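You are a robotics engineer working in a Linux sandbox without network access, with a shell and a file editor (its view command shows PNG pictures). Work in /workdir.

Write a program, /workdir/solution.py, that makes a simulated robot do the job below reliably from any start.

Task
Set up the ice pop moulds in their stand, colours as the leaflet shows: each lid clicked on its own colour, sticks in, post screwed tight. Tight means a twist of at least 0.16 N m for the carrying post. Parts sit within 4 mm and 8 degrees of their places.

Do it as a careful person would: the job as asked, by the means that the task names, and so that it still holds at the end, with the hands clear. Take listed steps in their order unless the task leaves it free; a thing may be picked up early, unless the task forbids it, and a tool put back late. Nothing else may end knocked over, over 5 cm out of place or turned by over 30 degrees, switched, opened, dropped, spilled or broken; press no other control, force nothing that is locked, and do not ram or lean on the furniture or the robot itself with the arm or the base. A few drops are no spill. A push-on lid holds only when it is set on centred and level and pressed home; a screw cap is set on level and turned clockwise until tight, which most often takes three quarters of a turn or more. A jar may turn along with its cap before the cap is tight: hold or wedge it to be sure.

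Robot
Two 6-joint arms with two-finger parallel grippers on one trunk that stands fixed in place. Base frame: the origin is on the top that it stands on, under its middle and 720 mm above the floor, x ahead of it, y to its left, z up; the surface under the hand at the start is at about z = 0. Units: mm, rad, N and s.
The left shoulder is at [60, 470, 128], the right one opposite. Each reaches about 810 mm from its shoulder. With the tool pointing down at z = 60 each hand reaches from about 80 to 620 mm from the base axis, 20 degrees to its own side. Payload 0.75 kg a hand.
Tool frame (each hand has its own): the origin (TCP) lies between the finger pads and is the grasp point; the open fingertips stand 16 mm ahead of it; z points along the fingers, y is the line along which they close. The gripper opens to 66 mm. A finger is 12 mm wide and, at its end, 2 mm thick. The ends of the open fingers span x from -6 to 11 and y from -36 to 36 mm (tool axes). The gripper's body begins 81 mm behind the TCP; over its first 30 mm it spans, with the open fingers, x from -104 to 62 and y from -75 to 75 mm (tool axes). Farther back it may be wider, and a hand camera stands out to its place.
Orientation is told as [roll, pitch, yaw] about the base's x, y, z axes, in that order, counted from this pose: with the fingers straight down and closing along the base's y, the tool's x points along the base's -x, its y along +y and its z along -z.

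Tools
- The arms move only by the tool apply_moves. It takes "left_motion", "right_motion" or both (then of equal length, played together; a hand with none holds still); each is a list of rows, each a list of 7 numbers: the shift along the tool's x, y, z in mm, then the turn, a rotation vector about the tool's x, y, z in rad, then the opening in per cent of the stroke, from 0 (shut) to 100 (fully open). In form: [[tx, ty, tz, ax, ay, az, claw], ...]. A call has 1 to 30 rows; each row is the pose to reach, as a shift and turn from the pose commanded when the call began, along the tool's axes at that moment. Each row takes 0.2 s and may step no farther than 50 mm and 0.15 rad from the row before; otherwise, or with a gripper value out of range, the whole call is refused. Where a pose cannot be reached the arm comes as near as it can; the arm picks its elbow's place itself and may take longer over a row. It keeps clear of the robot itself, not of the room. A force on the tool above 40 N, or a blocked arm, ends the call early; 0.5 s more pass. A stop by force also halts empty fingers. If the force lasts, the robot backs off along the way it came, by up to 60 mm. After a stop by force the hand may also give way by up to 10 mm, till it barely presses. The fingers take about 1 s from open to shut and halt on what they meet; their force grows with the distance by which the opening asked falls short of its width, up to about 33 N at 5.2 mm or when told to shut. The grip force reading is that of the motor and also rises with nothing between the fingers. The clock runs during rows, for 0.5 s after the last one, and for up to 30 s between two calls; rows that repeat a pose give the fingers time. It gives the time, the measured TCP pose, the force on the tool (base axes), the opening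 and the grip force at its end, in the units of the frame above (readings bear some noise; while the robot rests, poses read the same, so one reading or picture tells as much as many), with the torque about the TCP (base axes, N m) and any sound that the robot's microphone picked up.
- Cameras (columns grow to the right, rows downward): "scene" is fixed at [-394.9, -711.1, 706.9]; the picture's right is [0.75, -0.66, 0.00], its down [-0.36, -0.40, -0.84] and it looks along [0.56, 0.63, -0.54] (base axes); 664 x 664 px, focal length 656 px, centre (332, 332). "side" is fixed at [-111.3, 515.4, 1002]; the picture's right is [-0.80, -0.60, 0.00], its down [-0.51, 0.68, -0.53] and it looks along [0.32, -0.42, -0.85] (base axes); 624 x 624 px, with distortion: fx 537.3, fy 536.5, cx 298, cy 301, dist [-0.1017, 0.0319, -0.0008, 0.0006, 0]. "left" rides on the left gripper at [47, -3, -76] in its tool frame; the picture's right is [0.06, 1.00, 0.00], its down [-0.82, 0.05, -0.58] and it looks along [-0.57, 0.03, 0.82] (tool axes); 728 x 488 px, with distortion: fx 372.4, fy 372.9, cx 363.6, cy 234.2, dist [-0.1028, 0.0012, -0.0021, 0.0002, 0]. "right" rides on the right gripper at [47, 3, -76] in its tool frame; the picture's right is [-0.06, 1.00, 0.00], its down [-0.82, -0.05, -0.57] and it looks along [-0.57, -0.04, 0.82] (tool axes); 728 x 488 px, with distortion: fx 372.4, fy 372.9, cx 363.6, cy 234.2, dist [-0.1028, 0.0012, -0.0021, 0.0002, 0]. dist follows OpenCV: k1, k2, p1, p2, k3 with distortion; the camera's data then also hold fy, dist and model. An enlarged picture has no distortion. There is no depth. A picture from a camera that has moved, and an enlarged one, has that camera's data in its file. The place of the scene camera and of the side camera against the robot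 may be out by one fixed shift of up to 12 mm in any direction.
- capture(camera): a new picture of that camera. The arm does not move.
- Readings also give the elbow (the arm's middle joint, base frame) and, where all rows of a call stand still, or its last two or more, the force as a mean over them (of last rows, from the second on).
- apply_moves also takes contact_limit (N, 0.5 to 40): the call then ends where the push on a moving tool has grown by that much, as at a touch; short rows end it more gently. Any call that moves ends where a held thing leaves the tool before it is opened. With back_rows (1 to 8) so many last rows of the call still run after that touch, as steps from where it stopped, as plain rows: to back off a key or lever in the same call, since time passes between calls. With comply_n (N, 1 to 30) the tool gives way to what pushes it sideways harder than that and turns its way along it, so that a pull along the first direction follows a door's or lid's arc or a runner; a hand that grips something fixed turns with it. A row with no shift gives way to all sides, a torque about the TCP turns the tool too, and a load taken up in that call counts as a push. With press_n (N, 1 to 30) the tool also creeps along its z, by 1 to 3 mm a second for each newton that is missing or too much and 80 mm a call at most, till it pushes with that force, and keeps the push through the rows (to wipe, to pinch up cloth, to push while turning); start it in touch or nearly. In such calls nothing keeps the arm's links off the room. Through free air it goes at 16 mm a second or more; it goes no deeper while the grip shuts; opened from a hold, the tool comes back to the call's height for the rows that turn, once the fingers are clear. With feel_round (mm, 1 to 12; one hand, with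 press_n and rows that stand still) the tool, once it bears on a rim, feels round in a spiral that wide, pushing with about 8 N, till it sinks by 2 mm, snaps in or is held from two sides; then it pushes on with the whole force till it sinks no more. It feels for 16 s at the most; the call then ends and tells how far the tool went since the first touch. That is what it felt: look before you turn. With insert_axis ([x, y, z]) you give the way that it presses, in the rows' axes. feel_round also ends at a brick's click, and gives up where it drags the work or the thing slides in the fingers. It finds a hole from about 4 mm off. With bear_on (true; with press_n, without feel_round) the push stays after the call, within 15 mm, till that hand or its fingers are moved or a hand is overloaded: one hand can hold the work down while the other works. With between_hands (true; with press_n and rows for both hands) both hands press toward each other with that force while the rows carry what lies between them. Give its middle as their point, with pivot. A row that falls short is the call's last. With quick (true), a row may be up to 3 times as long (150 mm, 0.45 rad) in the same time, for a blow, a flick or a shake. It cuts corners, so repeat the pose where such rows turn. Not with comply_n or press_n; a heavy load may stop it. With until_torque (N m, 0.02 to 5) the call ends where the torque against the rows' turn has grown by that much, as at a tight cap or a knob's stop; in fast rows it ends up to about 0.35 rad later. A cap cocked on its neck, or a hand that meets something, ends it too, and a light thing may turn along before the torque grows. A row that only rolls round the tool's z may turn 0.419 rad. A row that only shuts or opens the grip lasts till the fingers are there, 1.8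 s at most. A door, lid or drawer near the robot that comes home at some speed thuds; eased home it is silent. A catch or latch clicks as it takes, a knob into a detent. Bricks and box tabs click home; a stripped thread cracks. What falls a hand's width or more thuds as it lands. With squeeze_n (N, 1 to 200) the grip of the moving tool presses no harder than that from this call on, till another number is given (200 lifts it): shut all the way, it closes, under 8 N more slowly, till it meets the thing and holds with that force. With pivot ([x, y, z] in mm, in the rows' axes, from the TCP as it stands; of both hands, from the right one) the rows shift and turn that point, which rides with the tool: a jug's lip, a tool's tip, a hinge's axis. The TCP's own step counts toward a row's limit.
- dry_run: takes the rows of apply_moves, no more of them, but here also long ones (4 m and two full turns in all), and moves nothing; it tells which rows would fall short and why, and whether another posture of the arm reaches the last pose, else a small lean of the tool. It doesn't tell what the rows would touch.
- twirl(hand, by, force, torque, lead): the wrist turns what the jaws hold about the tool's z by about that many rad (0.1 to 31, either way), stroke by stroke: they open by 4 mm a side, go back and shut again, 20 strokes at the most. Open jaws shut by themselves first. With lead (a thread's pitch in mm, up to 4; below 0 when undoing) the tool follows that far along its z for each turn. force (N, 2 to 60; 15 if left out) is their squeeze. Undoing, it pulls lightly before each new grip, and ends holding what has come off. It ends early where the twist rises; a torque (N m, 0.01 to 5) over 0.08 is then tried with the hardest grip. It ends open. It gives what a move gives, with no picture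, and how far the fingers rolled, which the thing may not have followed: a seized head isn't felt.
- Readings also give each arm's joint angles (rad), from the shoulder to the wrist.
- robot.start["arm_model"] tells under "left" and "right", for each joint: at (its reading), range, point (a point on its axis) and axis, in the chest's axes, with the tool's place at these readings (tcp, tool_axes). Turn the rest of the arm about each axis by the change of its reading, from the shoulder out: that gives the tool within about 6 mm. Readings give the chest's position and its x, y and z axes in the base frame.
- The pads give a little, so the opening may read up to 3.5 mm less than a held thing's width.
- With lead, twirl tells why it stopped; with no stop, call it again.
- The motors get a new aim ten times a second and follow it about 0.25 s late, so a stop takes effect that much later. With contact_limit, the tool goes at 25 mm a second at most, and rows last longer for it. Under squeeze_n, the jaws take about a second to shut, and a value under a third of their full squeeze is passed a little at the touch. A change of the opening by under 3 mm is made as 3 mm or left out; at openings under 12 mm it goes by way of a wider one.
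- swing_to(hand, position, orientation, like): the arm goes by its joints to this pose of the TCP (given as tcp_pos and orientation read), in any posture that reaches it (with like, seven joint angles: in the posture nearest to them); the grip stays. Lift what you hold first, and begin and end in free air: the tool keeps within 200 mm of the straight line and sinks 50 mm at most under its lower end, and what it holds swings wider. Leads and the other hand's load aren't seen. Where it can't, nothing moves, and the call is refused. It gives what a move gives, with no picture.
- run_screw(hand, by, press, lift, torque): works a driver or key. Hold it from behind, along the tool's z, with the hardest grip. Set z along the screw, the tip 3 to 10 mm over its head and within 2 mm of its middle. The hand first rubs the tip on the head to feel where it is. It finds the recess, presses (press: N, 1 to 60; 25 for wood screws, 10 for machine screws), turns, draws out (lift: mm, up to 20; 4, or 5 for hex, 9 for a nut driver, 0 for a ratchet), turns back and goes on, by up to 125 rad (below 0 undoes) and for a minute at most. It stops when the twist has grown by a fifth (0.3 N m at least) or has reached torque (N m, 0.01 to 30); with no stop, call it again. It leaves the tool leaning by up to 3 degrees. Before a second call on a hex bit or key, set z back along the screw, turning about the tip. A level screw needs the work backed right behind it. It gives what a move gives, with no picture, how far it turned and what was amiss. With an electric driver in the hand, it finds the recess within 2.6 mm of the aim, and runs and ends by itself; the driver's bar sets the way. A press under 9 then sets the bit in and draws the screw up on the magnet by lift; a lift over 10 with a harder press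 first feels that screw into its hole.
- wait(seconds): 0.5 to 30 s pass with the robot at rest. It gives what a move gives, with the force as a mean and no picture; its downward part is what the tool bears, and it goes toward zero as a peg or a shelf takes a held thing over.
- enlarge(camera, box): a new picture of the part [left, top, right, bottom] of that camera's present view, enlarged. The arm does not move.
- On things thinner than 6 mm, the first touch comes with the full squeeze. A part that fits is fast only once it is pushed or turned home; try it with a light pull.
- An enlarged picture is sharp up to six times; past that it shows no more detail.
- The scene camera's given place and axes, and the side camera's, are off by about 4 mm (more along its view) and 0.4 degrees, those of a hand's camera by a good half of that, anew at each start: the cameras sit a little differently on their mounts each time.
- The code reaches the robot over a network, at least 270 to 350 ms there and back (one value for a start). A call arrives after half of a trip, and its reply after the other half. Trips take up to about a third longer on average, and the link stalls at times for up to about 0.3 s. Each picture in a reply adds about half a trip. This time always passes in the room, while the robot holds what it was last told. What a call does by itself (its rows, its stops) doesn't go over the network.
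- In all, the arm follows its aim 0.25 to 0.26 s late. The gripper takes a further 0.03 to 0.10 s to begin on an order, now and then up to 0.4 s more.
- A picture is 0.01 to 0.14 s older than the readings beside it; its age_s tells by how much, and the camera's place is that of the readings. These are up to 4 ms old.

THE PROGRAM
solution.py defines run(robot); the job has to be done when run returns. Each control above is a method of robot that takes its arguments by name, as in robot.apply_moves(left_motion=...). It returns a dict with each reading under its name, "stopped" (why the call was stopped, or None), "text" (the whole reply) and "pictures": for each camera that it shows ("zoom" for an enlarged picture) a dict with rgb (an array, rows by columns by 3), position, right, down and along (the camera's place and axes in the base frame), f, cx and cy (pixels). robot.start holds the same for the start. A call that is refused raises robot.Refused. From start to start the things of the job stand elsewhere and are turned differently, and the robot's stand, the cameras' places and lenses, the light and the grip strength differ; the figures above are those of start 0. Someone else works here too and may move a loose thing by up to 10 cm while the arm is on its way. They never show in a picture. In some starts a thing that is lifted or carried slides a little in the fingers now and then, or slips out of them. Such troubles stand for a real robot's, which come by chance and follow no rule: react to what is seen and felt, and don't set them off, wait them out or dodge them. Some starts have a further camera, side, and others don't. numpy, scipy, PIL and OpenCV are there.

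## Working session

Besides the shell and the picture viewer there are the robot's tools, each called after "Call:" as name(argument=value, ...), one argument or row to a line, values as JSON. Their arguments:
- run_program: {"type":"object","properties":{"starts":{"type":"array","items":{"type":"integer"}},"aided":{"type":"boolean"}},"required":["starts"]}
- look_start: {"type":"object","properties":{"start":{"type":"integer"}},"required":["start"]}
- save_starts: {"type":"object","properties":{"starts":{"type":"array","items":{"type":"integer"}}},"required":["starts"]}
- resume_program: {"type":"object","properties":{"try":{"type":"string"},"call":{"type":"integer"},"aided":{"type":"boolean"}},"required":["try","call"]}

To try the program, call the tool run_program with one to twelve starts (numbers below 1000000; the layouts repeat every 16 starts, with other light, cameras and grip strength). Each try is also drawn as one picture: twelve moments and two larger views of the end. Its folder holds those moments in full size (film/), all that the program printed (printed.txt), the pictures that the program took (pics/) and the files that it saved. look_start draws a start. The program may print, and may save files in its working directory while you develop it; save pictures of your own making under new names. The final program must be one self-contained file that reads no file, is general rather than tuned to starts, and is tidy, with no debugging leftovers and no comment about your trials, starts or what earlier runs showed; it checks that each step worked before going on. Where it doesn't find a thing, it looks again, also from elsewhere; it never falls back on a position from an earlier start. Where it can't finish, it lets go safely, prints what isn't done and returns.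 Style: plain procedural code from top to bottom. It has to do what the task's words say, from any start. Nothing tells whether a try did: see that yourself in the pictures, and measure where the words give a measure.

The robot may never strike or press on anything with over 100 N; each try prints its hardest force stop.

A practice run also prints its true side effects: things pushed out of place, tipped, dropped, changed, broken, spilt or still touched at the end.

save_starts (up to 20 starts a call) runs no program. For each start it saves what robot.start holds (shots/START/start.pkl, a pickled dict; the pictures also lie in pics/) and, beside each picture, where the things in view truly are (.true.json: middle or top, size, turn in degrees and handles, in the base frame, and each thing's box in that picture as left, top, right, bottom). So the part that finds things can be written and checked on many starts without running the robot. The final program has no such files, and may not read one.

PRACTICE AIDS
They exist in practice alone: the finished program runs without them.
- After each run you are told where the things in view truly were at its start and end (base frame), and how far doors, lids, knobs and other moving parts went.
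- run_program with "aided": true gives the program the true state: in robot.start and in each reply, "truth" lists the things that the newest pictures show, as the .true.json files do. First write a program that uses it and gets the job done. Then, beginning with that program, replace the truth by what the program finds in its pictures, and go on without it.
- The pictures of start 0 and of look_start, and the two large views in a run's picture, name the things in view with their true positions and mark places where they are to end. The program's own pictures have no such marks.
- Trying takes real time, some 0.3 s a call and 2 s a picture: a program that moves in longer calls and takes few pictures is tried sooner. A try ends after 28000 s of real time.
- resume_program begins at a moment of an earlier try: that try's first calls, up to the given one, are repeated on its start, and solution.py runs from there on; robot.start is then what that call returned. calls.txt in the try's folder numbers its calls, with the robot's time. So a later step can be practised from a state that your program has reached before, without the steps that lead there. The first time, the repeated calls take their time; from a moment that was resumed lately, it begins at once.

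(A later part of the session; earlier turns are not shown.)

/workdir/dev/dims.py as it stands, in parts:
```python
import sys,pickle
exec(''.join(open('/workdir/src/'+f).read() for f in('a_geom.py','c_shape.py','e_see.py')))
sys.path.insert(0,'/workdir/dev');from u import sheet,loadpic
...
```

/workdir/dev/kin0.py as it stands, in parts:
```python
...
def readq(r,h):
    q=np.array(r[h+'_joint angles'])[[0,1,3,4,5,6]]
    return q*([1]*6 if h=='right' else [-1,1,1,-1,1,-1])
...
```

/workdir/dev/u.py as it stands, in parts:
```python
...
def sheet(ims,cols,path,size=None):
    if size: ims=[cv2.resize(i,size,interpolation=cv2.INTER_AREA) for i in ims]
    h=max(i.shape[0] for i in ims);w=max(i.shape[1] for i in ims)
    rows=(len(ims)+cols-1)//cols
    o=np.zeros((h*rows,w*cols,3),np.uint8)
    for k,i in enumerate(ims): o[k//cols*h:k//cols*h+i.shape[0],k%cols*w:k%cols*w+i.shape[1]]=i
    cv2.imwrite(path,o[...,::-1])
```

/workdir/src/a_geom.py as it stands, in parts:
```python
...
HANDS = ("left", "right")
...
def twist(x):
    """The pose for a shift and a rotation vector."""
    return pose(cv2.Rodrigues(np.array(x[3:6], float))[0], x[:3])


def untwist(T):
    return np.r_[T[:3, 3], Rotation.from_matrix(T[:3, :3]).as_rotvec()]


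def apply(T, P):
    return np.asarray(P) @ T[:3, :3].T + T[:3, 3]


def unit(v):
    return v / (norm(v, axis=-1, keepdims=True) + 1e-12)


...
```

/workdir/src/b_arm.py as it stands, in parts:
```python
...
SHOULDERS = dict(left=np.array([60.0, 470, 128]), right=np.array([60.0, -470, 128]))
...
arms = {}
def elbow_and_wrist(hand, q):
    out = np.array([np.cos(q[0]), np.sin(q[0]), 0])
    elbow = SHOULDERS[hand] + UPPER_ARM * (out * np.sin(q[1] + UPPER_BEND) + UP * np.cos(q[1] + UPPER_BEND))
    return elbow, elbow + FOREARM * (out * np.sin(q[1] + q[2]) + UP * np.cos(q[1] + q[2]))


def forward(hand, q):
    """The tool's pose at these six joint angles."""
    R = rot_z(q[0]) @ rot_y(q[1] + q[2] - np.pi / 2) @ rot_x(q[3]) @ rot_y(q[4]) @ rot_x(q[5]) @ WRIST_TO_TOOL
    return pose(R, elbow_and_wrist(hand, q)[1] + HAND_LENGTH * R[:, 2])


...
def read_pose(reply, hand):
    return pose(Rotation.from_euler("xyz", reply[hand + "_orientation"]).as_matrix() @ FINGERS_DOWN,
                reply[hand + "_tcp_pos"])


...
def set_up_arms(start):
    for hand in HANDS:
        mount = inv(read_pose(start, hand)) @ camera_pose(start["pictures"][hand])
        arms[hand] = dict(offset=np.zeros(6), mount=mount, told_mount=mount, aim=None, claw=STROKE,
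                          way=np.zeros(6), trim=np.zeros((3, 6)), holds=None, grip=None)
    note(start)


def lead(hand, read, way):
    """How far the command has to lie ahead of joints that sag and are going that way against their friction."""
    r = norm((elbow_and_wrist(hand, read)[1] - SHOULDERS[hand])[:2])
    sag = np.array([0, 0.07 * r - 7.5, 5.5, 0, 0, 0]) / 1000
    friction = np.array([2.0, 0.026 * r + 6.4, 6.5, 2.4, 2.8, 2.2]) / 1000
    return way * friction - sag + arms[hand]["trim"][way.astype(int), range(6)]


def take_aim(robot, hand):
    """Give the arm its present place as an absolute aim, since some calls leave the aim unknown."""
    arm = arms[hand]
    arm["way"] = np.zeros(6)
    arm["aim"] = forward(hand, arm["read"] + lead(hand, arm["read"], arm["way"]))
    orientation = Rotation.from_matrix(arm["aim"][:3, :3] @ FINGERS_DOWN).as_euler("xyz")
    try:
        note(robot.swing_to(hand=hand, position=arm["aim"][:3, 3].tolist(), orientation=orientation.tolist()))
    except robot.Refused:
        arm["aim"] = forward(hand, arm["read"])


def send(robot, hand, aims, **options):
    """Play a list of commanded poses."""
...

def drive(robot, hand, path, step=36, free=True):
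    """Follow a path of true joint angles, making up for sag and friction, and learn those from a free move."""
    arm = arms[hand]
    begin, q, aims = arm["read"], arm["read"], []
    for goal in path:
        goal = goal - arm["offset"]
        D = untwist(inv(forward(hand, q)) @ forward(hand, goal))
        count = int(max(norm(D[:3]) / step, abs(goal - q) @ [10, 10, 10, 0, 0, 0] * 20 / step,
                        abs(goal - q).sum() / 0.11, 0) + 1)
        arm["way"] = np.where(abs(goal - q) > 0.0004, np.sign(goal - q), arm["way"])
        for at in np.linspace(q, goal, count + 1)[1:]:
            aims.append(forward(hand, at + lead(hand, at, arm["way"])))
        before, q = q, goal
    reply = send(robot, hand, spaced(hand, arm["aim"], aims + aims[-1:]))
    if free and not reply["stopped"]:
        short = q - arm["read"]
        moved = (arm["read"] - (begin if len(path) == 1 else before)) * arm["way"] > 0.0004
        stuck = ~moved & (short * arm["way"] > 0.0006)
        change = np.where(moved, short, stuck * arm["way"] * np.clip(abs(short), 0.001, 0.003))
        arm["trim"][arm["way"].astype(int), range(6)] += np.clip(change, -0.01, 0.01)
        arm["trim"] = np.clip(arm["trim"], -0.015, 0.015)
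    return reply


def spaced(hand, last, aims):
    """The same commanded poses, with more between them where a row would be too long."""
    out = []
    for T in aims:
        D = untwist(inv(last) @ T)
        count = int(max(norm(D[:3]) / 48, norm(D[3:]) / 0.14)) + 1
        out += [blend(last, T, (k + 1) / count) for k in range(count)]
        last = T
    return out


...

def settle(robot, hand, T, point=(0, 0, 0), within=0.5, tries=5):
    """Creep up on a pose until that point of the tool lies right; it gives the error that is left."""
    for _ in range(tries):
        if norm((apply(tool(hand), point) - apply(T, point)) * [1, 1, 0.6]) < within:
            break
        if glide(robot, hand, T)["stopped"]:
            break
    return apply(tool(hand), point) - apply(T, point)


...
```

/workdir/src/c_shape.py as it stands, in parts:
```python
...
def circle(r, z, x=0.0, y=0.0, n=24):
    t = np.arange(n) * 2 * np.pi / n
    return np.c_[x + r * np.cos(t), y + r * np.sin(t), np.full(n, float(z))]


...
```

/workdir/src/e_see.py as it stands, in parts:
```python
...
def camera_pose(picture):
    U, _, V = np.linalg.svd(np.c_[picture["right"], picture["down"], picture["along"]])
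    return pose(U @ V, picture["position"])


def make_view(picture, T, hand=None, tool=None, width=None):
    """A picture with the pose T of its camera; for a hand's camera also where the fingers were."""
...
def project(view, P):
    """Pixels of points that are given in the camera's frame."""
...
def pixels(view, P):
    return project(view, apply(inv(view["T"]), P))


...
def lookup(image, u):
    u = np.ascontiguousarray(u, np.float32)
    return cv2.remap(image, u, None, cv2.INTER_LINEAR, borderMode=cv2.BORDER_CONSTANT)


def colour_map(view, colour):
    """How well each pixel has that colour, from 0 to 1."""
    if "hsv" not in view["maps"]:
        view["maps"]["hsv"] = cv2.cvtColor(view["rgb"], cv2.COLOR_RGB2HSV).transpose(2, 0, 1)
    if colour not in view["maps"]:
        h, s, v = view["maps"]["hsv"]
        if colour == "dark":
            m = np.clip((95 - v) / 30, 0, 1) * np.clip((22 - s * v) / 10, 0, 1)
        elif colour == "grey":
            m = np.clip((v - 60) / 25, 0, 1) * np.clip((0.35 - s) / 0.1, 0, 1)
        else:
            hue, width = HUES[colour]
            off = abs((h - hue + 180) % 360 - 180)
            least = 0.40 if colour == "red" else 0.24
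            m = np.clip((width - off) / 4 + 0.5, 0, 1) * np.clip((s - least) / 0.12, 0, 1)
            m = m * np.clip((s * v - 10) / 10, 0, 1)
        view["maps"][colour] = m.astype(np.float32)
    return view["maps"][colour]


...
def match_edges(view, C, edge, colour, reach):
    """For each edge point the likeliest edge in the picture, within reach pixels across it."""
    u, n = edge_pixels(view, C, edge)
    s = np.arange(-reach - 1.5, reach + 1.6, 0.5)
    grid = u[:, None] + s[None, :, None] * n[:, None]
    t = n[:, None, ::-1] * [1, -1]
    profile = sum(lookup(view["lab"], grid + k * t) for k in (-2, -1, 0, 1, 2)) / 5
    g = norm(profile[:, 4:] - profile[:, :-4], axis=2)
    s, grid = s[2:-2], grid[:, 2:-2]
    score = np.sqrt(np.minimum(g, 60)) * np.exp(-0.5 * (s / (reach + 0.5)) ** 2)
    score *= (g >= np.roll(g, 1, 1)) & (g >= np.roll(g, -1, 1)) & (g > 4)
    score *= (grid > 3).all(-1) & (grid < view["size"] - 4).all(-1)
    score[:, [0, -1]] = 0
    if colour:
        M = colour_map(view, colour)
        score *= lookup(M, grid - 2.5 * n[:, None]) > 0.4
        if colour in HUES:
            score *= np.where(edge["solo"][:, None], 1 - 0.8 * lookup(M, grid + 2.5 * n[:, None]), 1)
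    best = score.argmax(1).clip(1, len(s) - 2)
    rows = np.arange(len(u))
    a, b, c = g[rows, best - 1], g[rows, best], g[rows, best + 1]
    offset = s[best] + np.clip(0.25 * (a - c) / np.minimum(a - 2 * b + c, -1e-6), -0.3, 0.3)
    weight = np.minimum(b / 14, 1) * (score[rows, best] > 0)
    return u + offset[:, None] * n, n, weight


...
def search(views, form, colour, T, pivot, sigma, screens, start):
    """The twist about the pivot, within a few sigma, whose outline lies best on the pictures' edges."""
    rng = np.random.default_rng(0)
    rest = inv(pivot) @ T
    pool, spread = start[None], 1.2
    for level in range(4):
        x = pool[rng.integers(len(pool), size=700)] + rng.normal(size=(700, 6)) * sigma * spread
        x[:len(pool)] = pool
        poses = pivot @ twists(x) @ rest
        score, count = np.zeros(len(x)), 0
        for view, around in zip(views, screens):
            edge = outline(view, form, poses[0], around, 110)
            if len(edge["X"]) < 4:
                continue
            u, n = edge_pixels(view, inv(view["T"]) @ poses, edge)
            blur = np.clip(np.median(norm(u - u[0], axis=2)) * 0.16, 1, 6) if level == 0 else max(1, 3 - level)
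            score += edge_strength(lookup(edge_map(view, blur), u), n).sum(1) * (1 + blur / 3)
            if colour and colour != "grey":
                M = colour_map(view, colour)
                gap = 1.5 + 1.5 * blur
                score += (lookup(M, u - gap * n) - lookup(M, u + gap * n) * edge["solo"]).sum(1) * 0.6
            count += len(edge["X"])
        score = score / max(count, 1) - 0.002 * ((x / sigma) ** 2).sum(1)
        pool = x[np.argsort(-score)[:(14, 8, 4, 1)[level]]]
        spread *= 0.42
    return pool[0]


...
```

View /workdir/v/a.png

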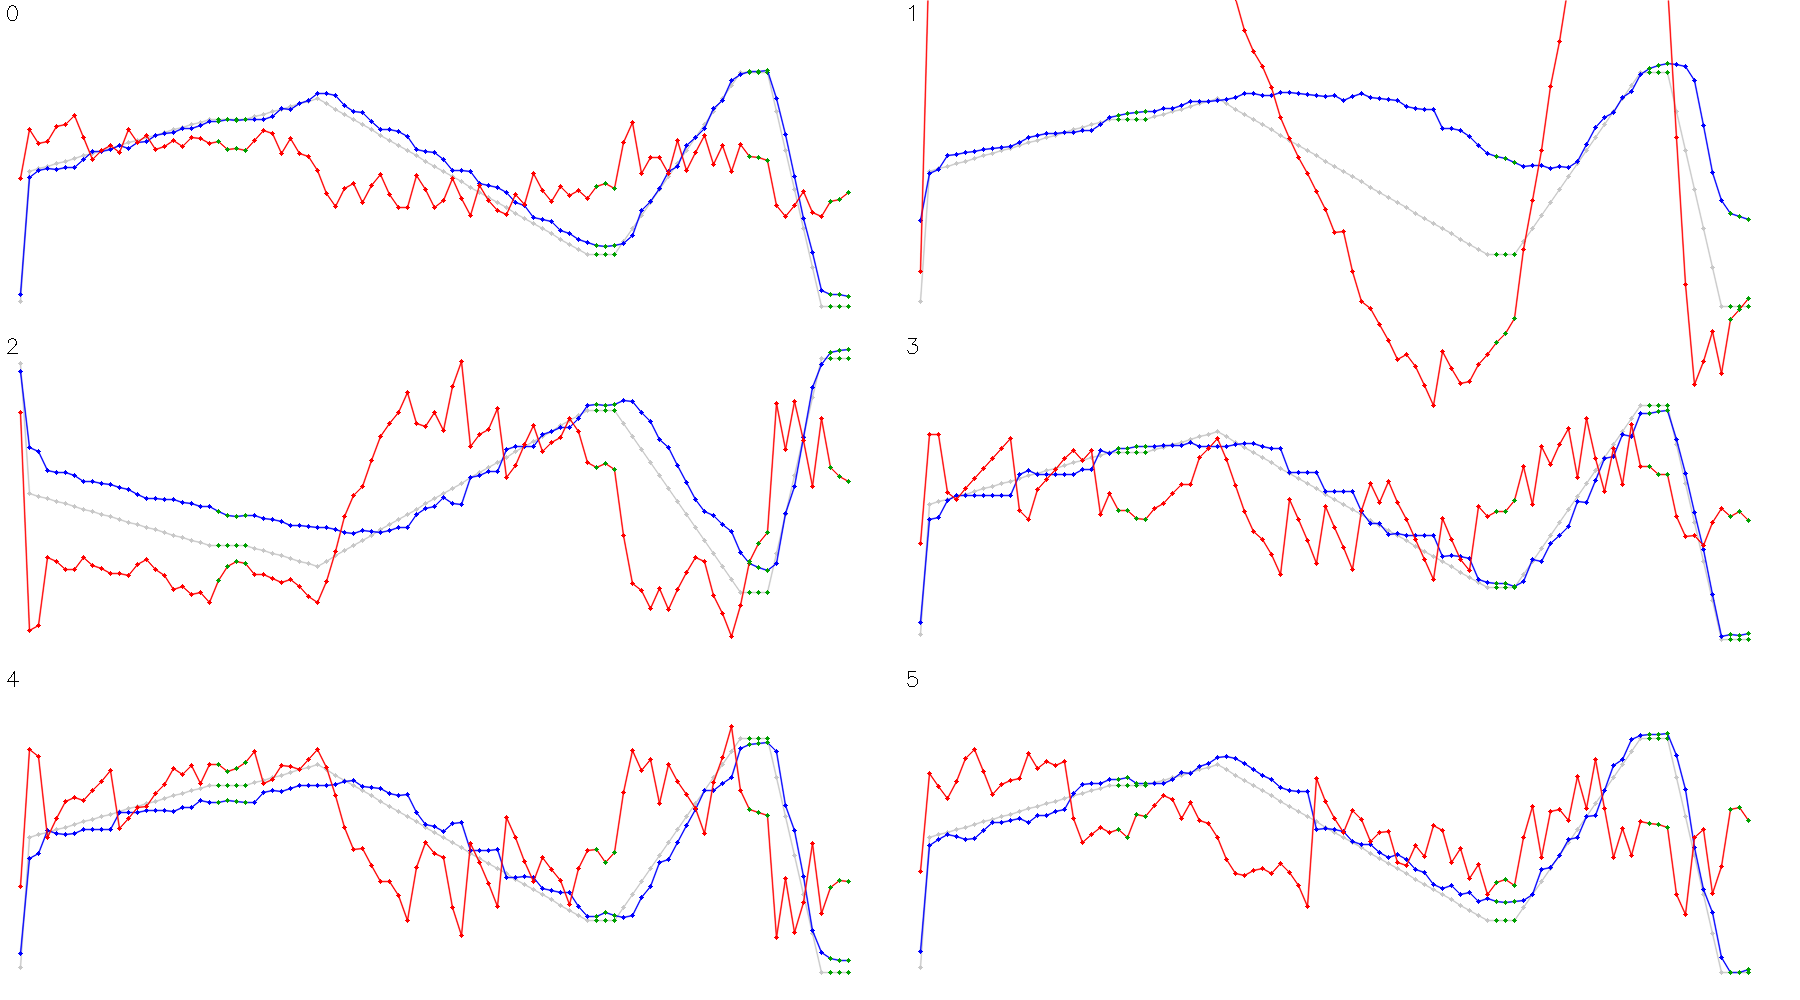

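```bash
cd /workdir; python - <<'E'
import pickle,numpy as np,sys
sys.path.insert(0,'dev');from kin0 import *
L=pickle.load(open('runs/010_start0/log.pkl','rb'))
C=np.array([l[2] for l in L]);Q=np.array([l[3] for l in L]);F=np.array([l[5] for l in L])
np.set_printoptions(precision=1,suppress=True,linewidth=200)
J=jac('left',Q[30])
for i in list(range(2,26))+list(range(44,82)):
    d=Q[i]-Q[i-1];v=J@d;c=J@(C[i]-C[i-1])
    print(i,L[i][0],d*1000,v[:3],v[3:]*1000,F[i], c[:3] if i in(2,44,70) else '')
E
```

```text
2  [ 2.4  1.5 -1.5  1.1  1.7  2.3] [ 1.1  0.6 -0.2] [2.  0.1 0.1] [-8.4 12.1 -5.3] [ 0.6  0.3 -0.1]
3  [ 0.8  5.2 -7.5  6.5  8.8  2.2] [1.5 0.8 0. ] [ 9.1 -1.8 -1.7] [-8.2 14.1 -5.9] 
4  [-0.4  0.4 -0.6  1.7 -0.9 -0.6] [ 0.3 -0.2  0. ] [ 0. -2. -0.] [-5.4  8.5 -2.9] 
5  [ 0.8  0.9 -0.3 -0.  -0.6 -1.2] [ 0.4  0.  -0.3] [-0. -0.  2.] [-9.5 13.5 -5.5] 
6  [ 0.1  0.4 -1.   0.   0.5  0.1] [ 0.1 -0.1  0.1] [0. 0. 0.] [-8.8 13.2 -4.8] 
7  [ 3.1  0.8 -2.2  0.   1.3  3.2] [1.3 0.5 0.3] [0.  0.1 0. ] [-7.2  9.  -2.3] 
8  [ 3.2  0.2 -0.2  0.1  0.   3.2] [ 1.2  0.7 -0. ] [0.  0.1 0. ] [-6.8  9.5 -1.8] 
9  [ 0.1  0.5 -0.7  0.   0.2  0.1] [ 0.1 -0.1 -0. ] [0. 0. 0.] [-6.7  9.7 -1. ] 
10  [ 0.6  0.6 -0.5  0.  -0.1  0.6] [ 0.3  0.  -0.1] [ 0.  0. -0.] [-4.2  4.8  0.1] 
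11  [ 1.7  1.3 -1.   7.9  6.5  0.9] [ 1.4  2.1 -0.2] [10.  -2.8  0.2] [-8.6 14.8 -5.6] 
12  [-1.2  1.9 -0.8  1.9  0.  -1.5] [ 0.  -0.3 -0.6] [ 2. -1.  0.] [-8.9 12.2 -4.9] 
13  [ 2.3  0.9 -2.  -1.9 -0.1  2.5] [ 0.8 -0.1  0.2] [-2.  1. -0.] [-9.  13.  -5.5] 
14  [ 0.3  0.6 -1.5  0.   0.9  0.3] [ 0.2 -0.1  0.2] [0. 0. 0.] [-7.9 11.9 -3.5] 
15  [ 2.4  0.3 -0.1  0.  -0.2  1.3] [ 0.9  0.5 -0.1] [0. 0. 1.] [-4.5  6.  -1.9] 
16  [ 0.7  0.3 -0.4  0.   0.1  0.7] [ 0.3  0.1 -0. ] [0. 0. 0.] [-3.   5.6  0.7] 
17  [ 0.4 -0.   0.3  0.1 -0.5  6.4] [ 0.2  0.1 -0.1] [ 0.   0.1 -6. ] [-7.2  9.5 -3.6] 
18  [ 1.6  0.6 -1.2  2.   1.6  3.4] [0.9 0.6 0.1] [ 2.  -0.9 -2. ] [-5.   8.3 -1.7] 
19  [ 0.2  0.2 -0.3  0.   0.1  0.2] [ 0.1  0.  -0. ] [0. 0. 0.] [-6.1  8.9 -2.9] 
20  [ 1.1  2.1 -1.2  7.2  2.7  0.3] [ 1.5  1.2 -0.5] [ 7.  -4.   0.1] [-7.2 11.  -4.4] 
21  [ 1.5  2.8 -0.  -1.1 -0.8  1.5] [ 0.5  0.  -1.2] [1. 2. 0.] [-9.6 14.  -5.9] 
22 w [-0.2  1.  -2.1  1.7  0.  -0.4] [ 0.5 -0.3  0.2] [-0. -2.  0.] [-6.9 11.  -3.6] 
23 w [ 0.8  0.7 -1.4  0.   0.6  0.8] [0.4 0.  0.1] [-0.  0.  0.] [-5.9  9.3 -2.7] 
24 w [-0.1  0.3 -0.5  0.8 -0.3 -2.2] [ 0.2 -0.1 -0. ] [ 0. -1.  2.] [-5.4  7.4 -1.5] 
25 w [ 0.2  0.3  0.3  0.  -0.5  0.2] [ 0.1  0.  -0.2] [-0.  0. -0.] [-3.6  4.6  0.5] 
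44  [ -5.1  -0.2   5.    0.2  -7.1 -14.3] [-1.7 -1.4 -1.4] [-2.1 -2.1  8.9] [ 3.4 -4.7  3.7] [-1.1 -0.6  0.3]
45  [-0.6 -0.3  2.3 -7.5 -4.4  0.2] [-1.3 -1.2 -0.6] [-6.1  4.9 -0.2] [  5.7 -10.5   5. ] 
46  [-0.3  0.2  0.7 -0.  -0.9 -0.3] [-0.1 -0.1 -0.3] [-0. -0. -0.] [ 6.  -9.7  3.9] 
47  [-2.6 -2.1  3.7 -0.  -1.7 -0.7] [-1.3 -0.1 -0.2] [-0. -0. -2.] [  7.  -10.    3.8] 
48  [-4.2  1.8 -2.3  0.1  2.8 -4.1] [-1.5 -1.  -0.1] [1.9 1.  0.1] [ 5.6 -8.2  1.2] 
49  [-0.   0.9 -0.4 -7.6  0.7 -1.1] [-1.3 -0.8 -0.3] [-3.2  6.9  1.9] [  7.4 -11.5   4.1] 
50  [ -0.4  -1.3  10.2  -4.7 -10.8   0.1] [-1.1 -0.4 -2.5] [-4.1  2.9 -0.4] [  5.7 -10.4   1.1] 
51  [-4.9 -0.5  0.8 -0.1 -0.2 -2.9] [-1.9 -1.1 -0. ] [-0.1 -0.1 -2. ] [  7.4 -10.7   1.4] 
52  [-0.6 -0.4  1.6 -4.   0.  -2. ] [-1.1 -0.2 -0.3] [-1.2  3.9  1.9] [  9.  -14.4   2.8] 
53  [-1.  -0.2 -0.1  0.   0.2  1. ] [-0.4 -0.2  0.1] [ 0.  0. -2.] [ 5.6 -7.6 -1.5] 
54  [ -1.7  -2.5   8.6  -0.4 -10.6  -1.7] [-0.7 -0.5 -1.5] [-4.  -2.1 -0.3] [ 10.9 -16.8   3.3] 
55  [-3.9 -0.8  0.9 -0.1 -0.  -3.9] [-1.6 -0.8  0.1] [-0.1 -0.1 -0. ] [  8.3 -14.1   2. ] 
56  [-1.  -0.2 -0.1 -0.   0.3 -1. ] [-0.4 -0.2  0.1] [-0. -0.  0.] [  9.6 -14.9   1.8] 
57  [-5.  -0.1  0.2 -0.1 -0.  -5. ] [-1.8 -1.2 -0. ] [-0.1 -0.1 -0. ] [ 6.2 -9.7 -1.6] 
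58  [-0.4 -7.2  4.5 -7.8 -4.4 -1.4] [-1.7 -0.6  1.7] [-10.2   2.6   1.7] [  9.1 -18.3   3.3] 
59  [-0.9 -0.3  1.1  0.  -0.8  1.1] [-0.4 -0.1 -0.2] [ 0.  0. -2.] [ 10.4 -17.5   2.2] 
60  [-3.4 -0.6  1.5 -0.1 -1.  -3.4] [-1.4 -0.7 -0.2] [-0.1 -0.1 -0. ] [  7.7 -12.5   0.3] 
61  [-1.2 -2.2  0.2 -1.   0.3  0.9] [-0.7 -0.2  0.9] [-2.  -0.1 -2. ] [ 10.3 -16.8   2.6] 
62  [-2.4 -3.6  3.3 -8.1 -5.4 -3.4] [-2.1 -1.6  0.5] [-9.3  3.5  1.7] [  9.  -17.    3.8] 
63  [-1.2 -2.9  5.  -1.  -3.7  0.9] [-0.9  0.  -0.2] [-2.  -0.  -2.2] [  9.1 -14.6   1.2] 
64 w [-1.2 -1.2  0.4 -0.5 -0.1 -1.1] [-0.6 -0.2  0.4] [-1.  -0.1 -0. ] [  8.  -12.1   0.2] 
65 w [-0.3 -0.9 -0.4 -0.   1.3 -0.3] [-0.2  0.1  0.5] [-0.  -0.   0.1] [  5.6 -10.3  -1. ] 
66 w [ 0.5 -1.4  0.7 -1.  -1.   0.6] [-0.   0.   0.4] [-2.  -0.1 -0. ] [ 6.  -9.3 -1.4] 
67  [ 0.6 -1.6  1.3  1.7 -0.7  0.4] [0.4 0.5 0.3] [ 0.1 -2.   0. ] [ 1.4 -3.9 -4.4] 
68  [ 3.1  0.3 -0.4  8.7  1.   2. ] [2.5 1.8 0.1] [ 5.4 -6.7  0.2] [-1.4 -0.7 -4.2] 
69  [ 9.9  0.2 -4.3 -0.6  6.9  9.9] [3.3 2.7 1.2] [2.2 2.5 0.3] [-4.6  7.9 -7. ] 
70  [ 3.4 -1.2 -3.3  6.7  4.   0.6] [2.3 1.6 1.6] [ 3.2 -5.9  2.3] [-5.1  6.8 -5.7] [ 2.8  1.5 -0.6]
71  [ 5.1  0.6 -6.9  3.   9.2  4.8] [2.2 1.7 1.8] [ 4.1 -0.7  0.4] [-8.9 10.8 -5.8] 
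72  [ 6.5 -0.5 -2.9  3.5  1.3  6.1] [3.1 1.6 1.1] [ 0.2 -3.8  0.1] [-7.7 11.5 -3.9] 
73  [ 1.8  2.5 -6.9  9.7  6.6  0.7] [2.5 1.2 1. ] [ 7.2 -6.8  0.2] [-9.7 13.8 -6.5] 
74  [ 7.9  6.7 -6.7 -0.6  6.2  8.1] [ 3.1  1.4 -0.9] [5.  4.3 0.2] [-9.3 13.8 -5.6] 
75  [ 3.2  6.3 -6.4  8.8  6.4  0.3] [ 2.9  1.4 -0.8] [10.1 -3.9  2.2] [-9.2 13.6 -5. ] 
76  [ 3.4  3.8 -4.6  8.2  7.3  9.7] [ 2.5  1.9 -0.2] [10.1 -2.8 -6.8] [-9.1 14.3 -5. ] 
77  [ 7.8  2.1 -1.7  0.9  0.1  9.7] [ 3.2  1.6 -0.4] [ 1.  0. -2.] [-8.9 12.7 -4.4] 
78  [ 3.2  5.9 -3.3  8.4  2.6  2.2] [ 2.8  1.3 -1.5] [ 9.  -4.1  0.1] [-9.2 13.1 -5.2] 
79  [ 7.5  2.3 -2.7 -0.8  2.   7.6] [ 2.7  1.5 -0.2] [1.  1.9 0. ] [-9.1 14.  -4.9] 
80  [ 2.4  6.5 -8.   9.  11.1  1.7] [ 2.3  1.7 -0.3] [13.  -2.3  0.1] [-9.9 13.7 -4.8] 
81 w [ 1.1  2.4 -4.3  0.   1.8  0.2] [ 0.8 -0.3  0.2] [-0. -0.  1.] [-7.5 11.2 -4.2] 
```

```bash
cd /workdir; python - <<'E'
import pickle,numpy as np,sys
sys.path.insert(0,'dev');from kin0 import *
L=pickle.load(open('runs/010_start0/log.pkl','rb'))
C=np.array([l[2] for l in L]);Q=np.array([l[3] for l in L]);A=np.array([readq({'left_joint angles':l[4]},'left') for l in L])
np.set_printoptions(precision=1,suppress=True,linewidth=200)
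for i in list(range(2,22))+list(range(44,63)):
    print(i,(C[i]-C[1])*1000,(A[i]-C[1])*1000,(Q[i]-A[i])*1000)
d=pickle.load(open('shots/3/start.pkl','rb'));np.set_printoptions(precision=7);p=d['pictures']['left'];print(p['position'],p['right'],p['down'])
E
```

```text
2 [ 1.  1. -1.  1.  1.  1.] [ 0.4  0.3 16.3 -7.6 -6.4  0.6] [-0.1  0.5 -0.   2.7  0.1 -1.5]
3 [ 2.  2. -2.  2.  2.  2.] [0.4 5.3 9.3 1.4 2.6 0.6] [ 0.7  0.7 -0.6  0.2 -0.   0.7]
4 [ 3.  3. -3.  3.  3.  3.] [0.4 7.3 7.3 1.4 2.6 0.6] [ 0.3 -0.9  0.9  1.9 -0.9  0. ]
5 [ 4.  4. -4.  4.  4.  4.] [2.4 7.3 6.3 1.4 2.6 0.6] [-0.9 -0.   1.6  1.9 -1.5 -1.2]
6 [ 5.  5. -5.  5.  5.  5.] [2.4 9.3 6.3 1.4 2.6 0.6] [-0.9 -1.6  0.6  1.9 -0.9 -1.1]
7 [ 6.  6. -6.  6.  6.  6.] [5.4 9.3 4.3 1.4 3.6 4.6] [-0.7 -0.8  0.4  2.  -0.6 -2. ]
8 [ 7.  7. -7.  7.  7.  7.] [7.4 9.3 4.3 1.4 3.6 5.6] [ 0.5 -0.6  0.2  2.  -0.6  0.2]
9 [ 8.  8. -8.  8.  8.  8.] [7.4 9.3 4.3 1.4 3.6 5.6] [ 0.5 -0.1 -0.5  2.  -0.4  0.3]
10 [ 9.  9. -9.  9.  9.  9.] [9.4 9.3 4.3 1.4 3.6 7.6] [-0.9  0.5 -1.   2.  -0.5 -1.1]
11 [ 10.  10. -10.  10.  10.  10.] [ 9.4 11.3  2.3 10.4  9.6  7.6] [ 0.8 -0.2 -0.   1.   0.1 -0.3]
12 [ 11.  11. -11.  11.  11.  11.] [ 9.4 12.3  0.3 10.4  9.6  7.6] [-0.5  0.7  1.2  2.9  0.1 -1.7]
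13 [ 12.  12. -12.  12.  12.  12.] [11.4 14.3 -0.7 12.4  9.6  7.6] [-0.2 -0.4  0.2 -1.   0.   0.8]
14 [ 13.  13. -13.  13.  13.  13.] [11.4 14.3 -0.7 12.4 10.6  7.6] [ 0.1  0.2 -1.4 -1.  -0.   1.1]
15 [ 14.  14. -14.  14.  14.  14.] [14.4 14.3 -0.7 12.4 10.6 11.6] [-0.5  0.4 -1.4 -1.  -0.3 -1.6]
16 [ 15.  15. -15.  15.  15.  15.] [14.4 14.3 -2.7 12.4 10.6 11.6] [ 0.2  0.7  0.2 -1.  -0.2 -0.9]
17 [ 16.  16. -16.  16.  16.  16.] [14.4 16.3 -2.7 12.4 10.6 18.6] [ 0.6 -1.3  0.5 -0.8 -0.7 -1.5]
18 [ 17.  17. -17.  17.  17.  17.] [18.4 16.3 -2.7 12.4 10.6 21.6] [-1.8 -0.6 -0.7  1.2  0.9 -1.1]
19 [ 18.  18. -18.  18.  18.  18.] [18.4 16.3 -2.7 12.4 10.6 21.6] [-1.6 -0.5 -1.   1.2  1.  -0.9]
20 [ 19.  19. -19.  19.  19.  19.] [18.4 17.3 -4.7 20.4 14.6 21.6] [-0.6  0.6 -0.2  0.4 -0.3 -0.6]
21 [ 20.  20. -20.  20.  20.  20.] [18.4 21.3 -4.7 20.4 14.6 21.6] [ 0.9 -0.6 -0.2 -0.7 -1.1  0.9]
44 [ 6.  6. -6.  6.  6.  6.] [ 9.4 30.3 -9.7 12.4 10.6  4.6] [-1.1 -0.9  1.5  0.1 -1.2 -1.3]
45 [ 4.  4. -4.  4.  4.  4.] [ 7.4 30.3 -7.7  5.4  7.6  4.6] [ 0.3 -1.3  1.9 -0.4 -2.6 -1.1]
46 [ 2.  2. -2.  2.  2.  2.] [ 7.4 30.3 -5.7  3.4  5.6  4.6] [ 0.  -1.   0.5  1.6 -1.5 -1.4]
47 [-0.  0.  0.  0. -0. -0.] [ 4.4 30.3 -4.7  3.4  5.6  2.6] [ 0.4 -3.1  3.3  1.6 -3.1 -0.1]
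48 [-2. -2.  2. -2. -2. -2.] [ 0.4 28.3 -4.7  3.4  5.6 -1.4] [ 0.2  0.7  1.   1.7 -0.3 -0.2]
49 [-4. -4.  4. -4. -4. -4.] [ 0.4 28.3 -2.7 -3.6  5.6 -1.4] [ 0.2  1.6 -1.4  1.   0.3 -1.3]
50 [-6. -6.  6. -6. -6. -6.] [ 0.4 28.3  6.3 -7.6 -4.4 -1.4] [-0.2  0.3 -0.2  0.4 -0.5 -1.3]
51 [-8. -8.  8. -8. -8. -8.] [-4.6 28.3  6.3 -7.6 -4.4 -6.4] [-0.  -0.2  0.6  0.3 -0.7  0.9]
52 [-10. -10.  10. -10. -10. -10.] [ -4.6  28.3   9.3 -10.6  -4.4  -6.4] [-0.6 -0.6 -0.8 -0.8 -0.6 -1.2]
53 [-12. -12.  12. -12. -12. -12.] [ -6.6  26.3   9.3 -10.6  -6.4  -6.4] [ 0.4  1.2 -0.9 -0.7  1.6 -0.2]
54 [-14. -14.  14. -14. -14. -14.] [ -8.6  26.3  16.3 -12.6 -13.4  -8.4] [ 0.7 -1.3  0.7  0.9 -2.   0.1]
55 [-16. -16.  16. -16. -16. -16.] [-11.6  24.3  18.3 -12.6 -15.4 -11.4] [-0.2 -0.1 -0.4  0.8 -0.  -0.8]
56 [-18. -18.  18. -18. -18. -18.] [-13.6  24.3  18.3 -12.6 -15.4 -13.4] [ 0.8 -0.3 -0.5  0.7  0.2  0.2]
57 [-20. -20.  20. -20. -20. -20.] [-16.6  23.3  18.3 -12.6 -15.4 -16.4] [-1.2  0.6 -0.3  0.6  0.2 -1.8]
58 [-22. -22.  22. -22. -22. -22.] [-16.6  17.3  21.3 -20.6 -18.4 -16.4] [-1.6 -0.6  1.2  0.8 -1.1 -3.3]
59 [-24. -24.  24. -24. -24. -24.] [-18.6  16.3  23.3 -20.6 -20.4 -16.4] [-0.5  0.1  0.4  0.8  0.  -2.2]
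60 [-26. -26.  26. -26. -26. -26.] [-21.6  16.3  23.3 -20.6 -20.4 -20.4] [-1.  -0.5  1.9  0.8 -0.9 -1.6]
61 [-28. -28.  28. -28. -28. -28.] [-23.6  12.3  25.3 -20.6 -22.4 -21.4] [-0.2  1.3  0.1 -0.2  1.4  0.3]
62 [-30. -30.  30. -30. -30. -30.] [-25.6   9.3  28.3 -29.6 -27.4 -23.4] [-0.6  0.7  0.4  0.6  0.9 -1.1]
[292.1 244.4 339.4] [-0.0605  0.9981  0.008 ] [0.8218 0.0452 0.568 ]
```

```bash
cd /workdir; python - <<'E'
s=open('src/b_arm.py').read()
a=s.index('def lead(');b=s.index('def take_aim')
s=s[:a]+'''def command(hand, read, way):
    """The pose to command so that the joints, which sag and rub, come to these readings going that way."""
    r = norm((elbow_and_wrist(hand, read)[1] - SHOULDERS[hand])[:2])
    sag = np.array([0, 0.07 * r - 7.5, 5.5, 0, 0, 0]) / 1000
    friction = np.array([2.2, 0.026 * r + 7.0, 7.2, 3.0, 3.4, 2.8]) / 1000
    back, forth = arms[hand]["trim"]
    return forward(hand, read - sag + (forth + back) / 2 + way * (friction + (forth - back) / 2))


'''+s[b:]
s=s.replace('''    arm["way"] = np.zeros(6)
    arm["aim"] = forward(hand, arm["read"] + lead(hand, arm["read"], arm["way"]))
''','''    arm["aim"] = command(hand, arm["read"], 0)
''').replace('way=np.zeros(6), trim=np.zeros((3, 6))','trim=np.zeros((2, 6))')
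a=s.index('def drive(');b=s.index('def spaced')
s=s[:a]+'''def drive(robot, hand, path, step=36, free=True):
    """Follow a path of true joint angles against sag and friction; a free move refines their estimates."""
    arm = arms[hand]
    q, way, aims = arm["read"], np.zeros(6), []
    for goal in path:
        goal = goal - arm["offset"]
        length = norm(forward(hand, q)[:3, 3] - forward(hand, goal)[:3, 3])
        count = int(max(length / step, abs(goal - q)[:3].max() * 450 / step, abs(goal - q).sum() / 0.15)) + 1
        way = np.where(abs(goal - q) > 0.0008, np.sign(goal - q), way)
        aims += [command(hand, at, way) for at in np.linspace(q, goal, count + 1)[1:]]
        q = goal
    reply = send(robot, hand, spaced(arm["aim"], aims + aims[-1:] * 2 + [command(hand, q, 0)]))
    if free and not reply["stopped"]:
        error = np.clip(q - arm["read"], -0.012, 0.012)
        arm["trim"] = np.clip(arm["trim"] + 0.35 * error * [way < 0, way > 0], -0.015, 0.015)
    return reply


'''+s[b:]
s=s.replace('def spaced(hand, last, aims)','def spaced(last, aims)').replace('within=0.5, tries=5','within=0.7, tries=4')
open('src/b_arm.py','w').write(s)
E
python - <<'E'
import pickle,sys,cv2
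sys.path.insert(0,'dev');from u import *
L=pickle.load(open('runs/009_start0/log.pkl','rb'))
g=lambda im:(255*(im/255.)**.6).astype(np.uint8)
sheet([g(l[2]['rgb']) for l in (L[0],L[1],L[2],L[5])],2,'v/a.png')
E
```

```text
(no output)
```

View /workdir/v/a.png

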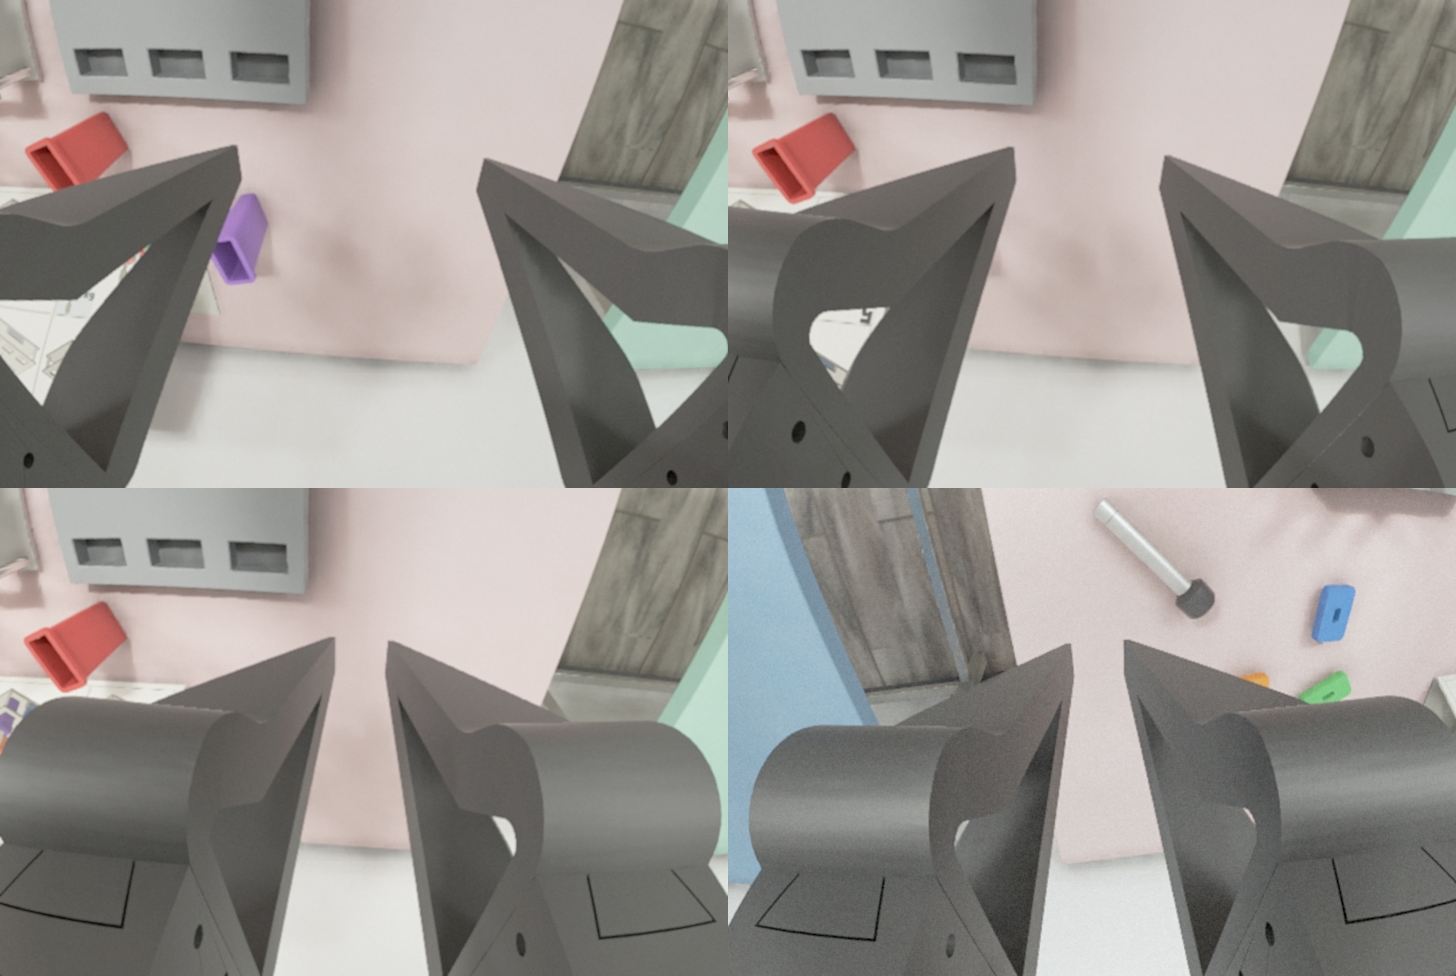

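```bash
cd /workdir; cat > dev/d7.py <<'E'
exec(''.join(open('/workdir/src/'+f).read() for f in('a_geom.py','b_arm.py','c_shape.py','e_see.py')))
import pickle,sys;sys.path.insert(0,'dev');from u import sheet
np.set_printoptions(precision=2,suppress=True,linewidth=160)
cams=[]
for s in range(16):
    d=pickle.load(open(f'shots/{s}/start.pkl','rb'))
    for h in HANDS:
        M=inv(read_pose(d,h))@camera_pose(d['pictures'][h]);V=[(make_view(d['pictures'][h],M),d[h+'_width'])]
        if s<4: V+=[(make_view(l[2],M),l[1]) for l in pickle.load(open(f'runs/009_start{s}/log.pkl','rb')) if l[0]==h]
        cams.append(dict(M=M,V=V,h=h,s=s))
print(np.array([untwist(inv(cams[0]['M'])@c['M']) for c in cams[::2]]).std(0)*[1,1,1,57,57,57])
# tip z, tip +x, tip -x, inner, thickness, outer edge back (x,y at z-28), inner edge back (x,y at z-45), tip z at -x
k=np.array([16,6,-6,.5,2, 15,18, -19,4.5,0.])
def pts(k,w):
    P=[];D=[];A=[]
    for s in(-1,1):
        a=np.array([k[1],s*(w/2+k[3]),k[0]]);b=np.array([k[2],s*(w/2+k[3]),k[0]+k[9]]);o=a+[0,s*k[4],0]
        ob=np.array([k[5],s*(w/2+k[6]),-12]);ib=np.array([k[7],s*(w/2+k[8]),-29])
        for p,q,t,out in((o,ob,np.linspace(.08,.9,14),[1,s*.3,0]),(a,b,np.linspace(.2,.8,6),[0,-s,0]),(b,ib,np.linspace(.06,1,16),[0,-s,0])):
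            P.append(p+(q-p)*t[:,None]);D.append(np.tile(unit(q-p),(len(t),1)));A.append(np.tile(out,(len(t),1)))
    return dict(X=np.vstack(P),along=np.vstack(D),across=np.vstack(A).astype(float),solo=np.zeros(72,bool))
X=np.zeros((len(cams),6));pri=np.array([1.7,1.7,3,.0035,.0035,.0035])
for reach in(22,16,10,6,4,3,2):
    data=[]
    for i,c in enumerate(cams):
        for v,w in c['V']:
            data.append((i,v,w)+match_edges(v,inv(c['M']@twist(X[i])),pts(k,w),'dark',reach))
    def f(x):
        o=[((project(v,apply(inv(cams[i]['M']@twist(x[10+6*i:16+6*i])),pts(x[:10],w)['X']))-tg)*n).sum(1)*wt for i,v,w,tg,n,wt in data]
        return np.concatenate(o)
    x=np.r_[k,X.ravel()];P=np.r_[[.2]*10,np.tile(1/pri,len(cams))];x0=np.r_[k,X.ravel()*0]
    for it in range(3):
        r=f(x);J=np.zeros((len(r),len(x)));idx=np.repeat([d[0] for d in data],72)
        for j in range(10): y=x.copy();y[j]+=1e-3;J[:,j]=(f(y)-r)/1e-3
        for j in range(6):
            y=x.copy();y[10+j::6]+=1e-5;J[np.arange(len(r)),10+6*idx+j]=(f(y)-r)/1e-5
        w=1/(1+(r/(reach*.3))**2)*2
        x=x-np.linalg.solve((J.T*w)@J+np.diag(P**2),J.T@(w*r)+P**2*(x-x0))
    k=x[:10];X=x[10:].reshape(-1,6);print(reach,k,np.median(abs(r[r!=0])),(r!=0).mean())
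print(X.std(0)*[1,1,1,57,57,57]);print(X[:8]*[1,1,1,57,57,57])
ims=[]
for i,v,w,tg,n,wt in [data[j] for j in(0,3,40,50)]:
    im=(255*(v['rgb']/255)**.6).astype(np.uint8).copy()
    for u,a in zip(project(v,apply(inv(cams[i]['M']@twist(X[i])),pts(k,w)['X'])),wt): cv2.circle(im,(int(u[0]),int(u[1])),2,(255,0,255) if a else (0,0,255),-1)
    ims.append(im)
sheet(ims,2,'v/a.png',(546,366))
E
python dev/d7.py
```

```text
[0.55 0.56 0.34 0.06 0.05 0.04]
22 [ 23.52   4.48  -4.28   0.23   4.82  13.66  12.34 -20.9    4.89  -5.87] 0.5415144650855068 0.9417162698412699
16 [ 17.71   6.88  -1.88  -0.03   3.71  13.54  14.   -18.46   4.46   0.47] 0.28172775775635095 0.9627976190476191
10 [ 14.6    8.4   -1.09  -0.03   2.83  14.15  12.94 -16.73   4.28   0.1 ] 0.19607164311877173 0.9434523809523809
6 [ 14.62   8.7   -1.18  -0.07   2.06  14.1   13.25 -17.02   4.35   0.16] 0.11459834904995031 0.9094742063492064
4 [ 14.7    8.74  -1.2   -0.08   1.84  14.06  13.49 -17.1    4.37   0.11] 0.10198764801832165 0.888640873015873
3 [ 14.76   8.73  -1.21  -0.08   1.84  14.05  13.58 -17.13   4.38   0.07] 0.09916339088234191 0.8752480158730159
2 [ 14.8    8.72  -1.21  -0.08   1.87  14.05  13.61 -17.13   4.38   0.07] 0.09791116827866225 0.8707837301587301
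[1.22 2.07 3.69 0.09 0.14 0.16]
[[ 1.55  1.24 -1.63 -0.16  0.17  0.34]
 [-1.81  0.3  -2.65  0.1  -0.04  0.32]
 [-0.72 -0.29 -2.28  0.11 -0.1  -0.07]
 [ 0.95 -0.57 -0.23 -0.02  0.12  0.06]
 [ 0.41  2.4   0.24  0.02  0.14 -0.05]
 [ 1.12 -0.88 -3.34  0.16 -0.24 -0.19]
 [-1.54  2.02 -0.2  -0.15  0.08 -0.08]
 [ 0.28  0.5  -3.8   0.06 -0.14 -0.02]]
```

View /workdir/v/a.png

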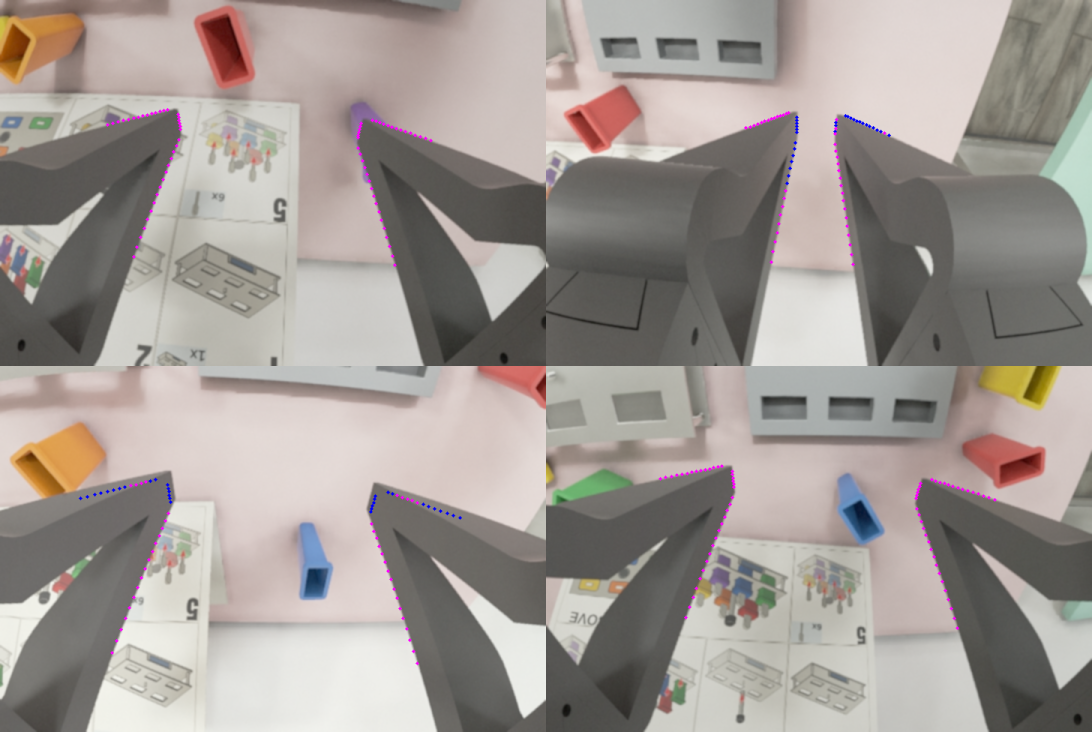

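```bash
cd /workdir; python - <<'E'
exec(open('dev/d7.py').read().split("# tip z")[0])
o=[]
for c in cams:
    for v,w in c['V'][:1]:
        P=np.array([(9,s*(w/2+3),5) for s in(-1,1)]+[(0,s*(w/2+2),5) for s in(-1,1)]);u=pixels(v,P)
        rgb=lookup(v['rgb'],u[None])[0];o.append((rgb.max(),np.ptp(rgb,axis=1).max(),np.percentile(v['rgb'][:130].max(2),70)))
print(np.array(o).T.round())
E
```

```text
[0.55 0.56 0.34 0.06 0.05 0.04]
[[ 51.  69.  87.  88.  46.  94.  54.  75. 143.  52.  71.  76.  62.  90.  46. 135. 202.  83.  65.  50.  49.  70.  59. 155.  58.  59. 159.  65.  79.  95.  63.
   57.]
 [  7.   7.  13.   8.   6.  16.   2.   9.  32.   9.   4.  11.  14.  17.   7.  16.  11.   7.  11.   6.   2.   4.  12.  21.  12.  15.  25.   3.  21.  22.  15.
    9.]
 [164. 181. 198. 164. 132. 186. 167. 145. 133. 170. 173. 180. 161. 174. 133. 181. 201. 178. 158. 165. 155. 160. 164. 177. 162. 176. 150. 156. 199. 205. 164.
  177.]]
```

```bash
cd /workdir; python - <<'E'
s=open('src/e_see.py').read()
s=s.replace('''            m = np.clip((95 - v) / 30, 0, 1) * np.clip((22 - s * v) / 10, 0, 1)
        elif colour == "grey":
            m = np.clip((v - 60) / 25, 0, 1) * np.clip((0.35 - s) / 0.1, 0, 1)
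''','''            m = np.clip((0.64 - v / np.percentile(v[::4, ::4], 88)) / 0.12, 0, 1) * np.clip((32 - s * v) / 10, 0, 1)
''').replace('if colour and colour != "grey":','if colour:')
open('src/e_see.py','w').write(s)
E
sed -i 's/^k=np.array(\[16,6.*/k=np.array([14.8,8.7,-1.2,0,1.9,14,13.6,-17.1,4.4,0.])/; s/for reach in(22,16,10/for reach in(24,20,16,12,10/' dev/d7.py; python dev/d7.py | tail -11
```

```text
3 [ 16.07   8.97  -0.98  -0.07   1.76  14.54  14.15 -17.37   4.51   0.08] 0.10032693125554537 0.9937996031746031
2 [ 16.08   8.96  -0.98  -0.07   1.81  14.53  14.17 -17.36   4.51   0.07] 0.10034097917765378 0.9920634920634921
[1.21 1.35 3.21 0.09 0.16 0.17]
[[ 1.51  0.36 -0.72 -0.12  0.2   0.33]
 [-1.82 -0.58 -1.75  0.12 -0.04  0.32]
 [-0.8  -1.12 -1.34  0.18 -0.04 -0.1 ]
 [ 0.99 -1.44  0.69  0.02  0.08  0.07]
 [ 0.45  1.51  1.15  0.04  0.13 -0.05]
 [ 1.12 -1.76 -2.45  0.17 -0.25 -0.19]
 [-1.53  1.11  0.69 -0.15  0.08 -0.08]
 [ 0.28 -0.37 -2.91  0.08 -0.14 -0.02]]
```

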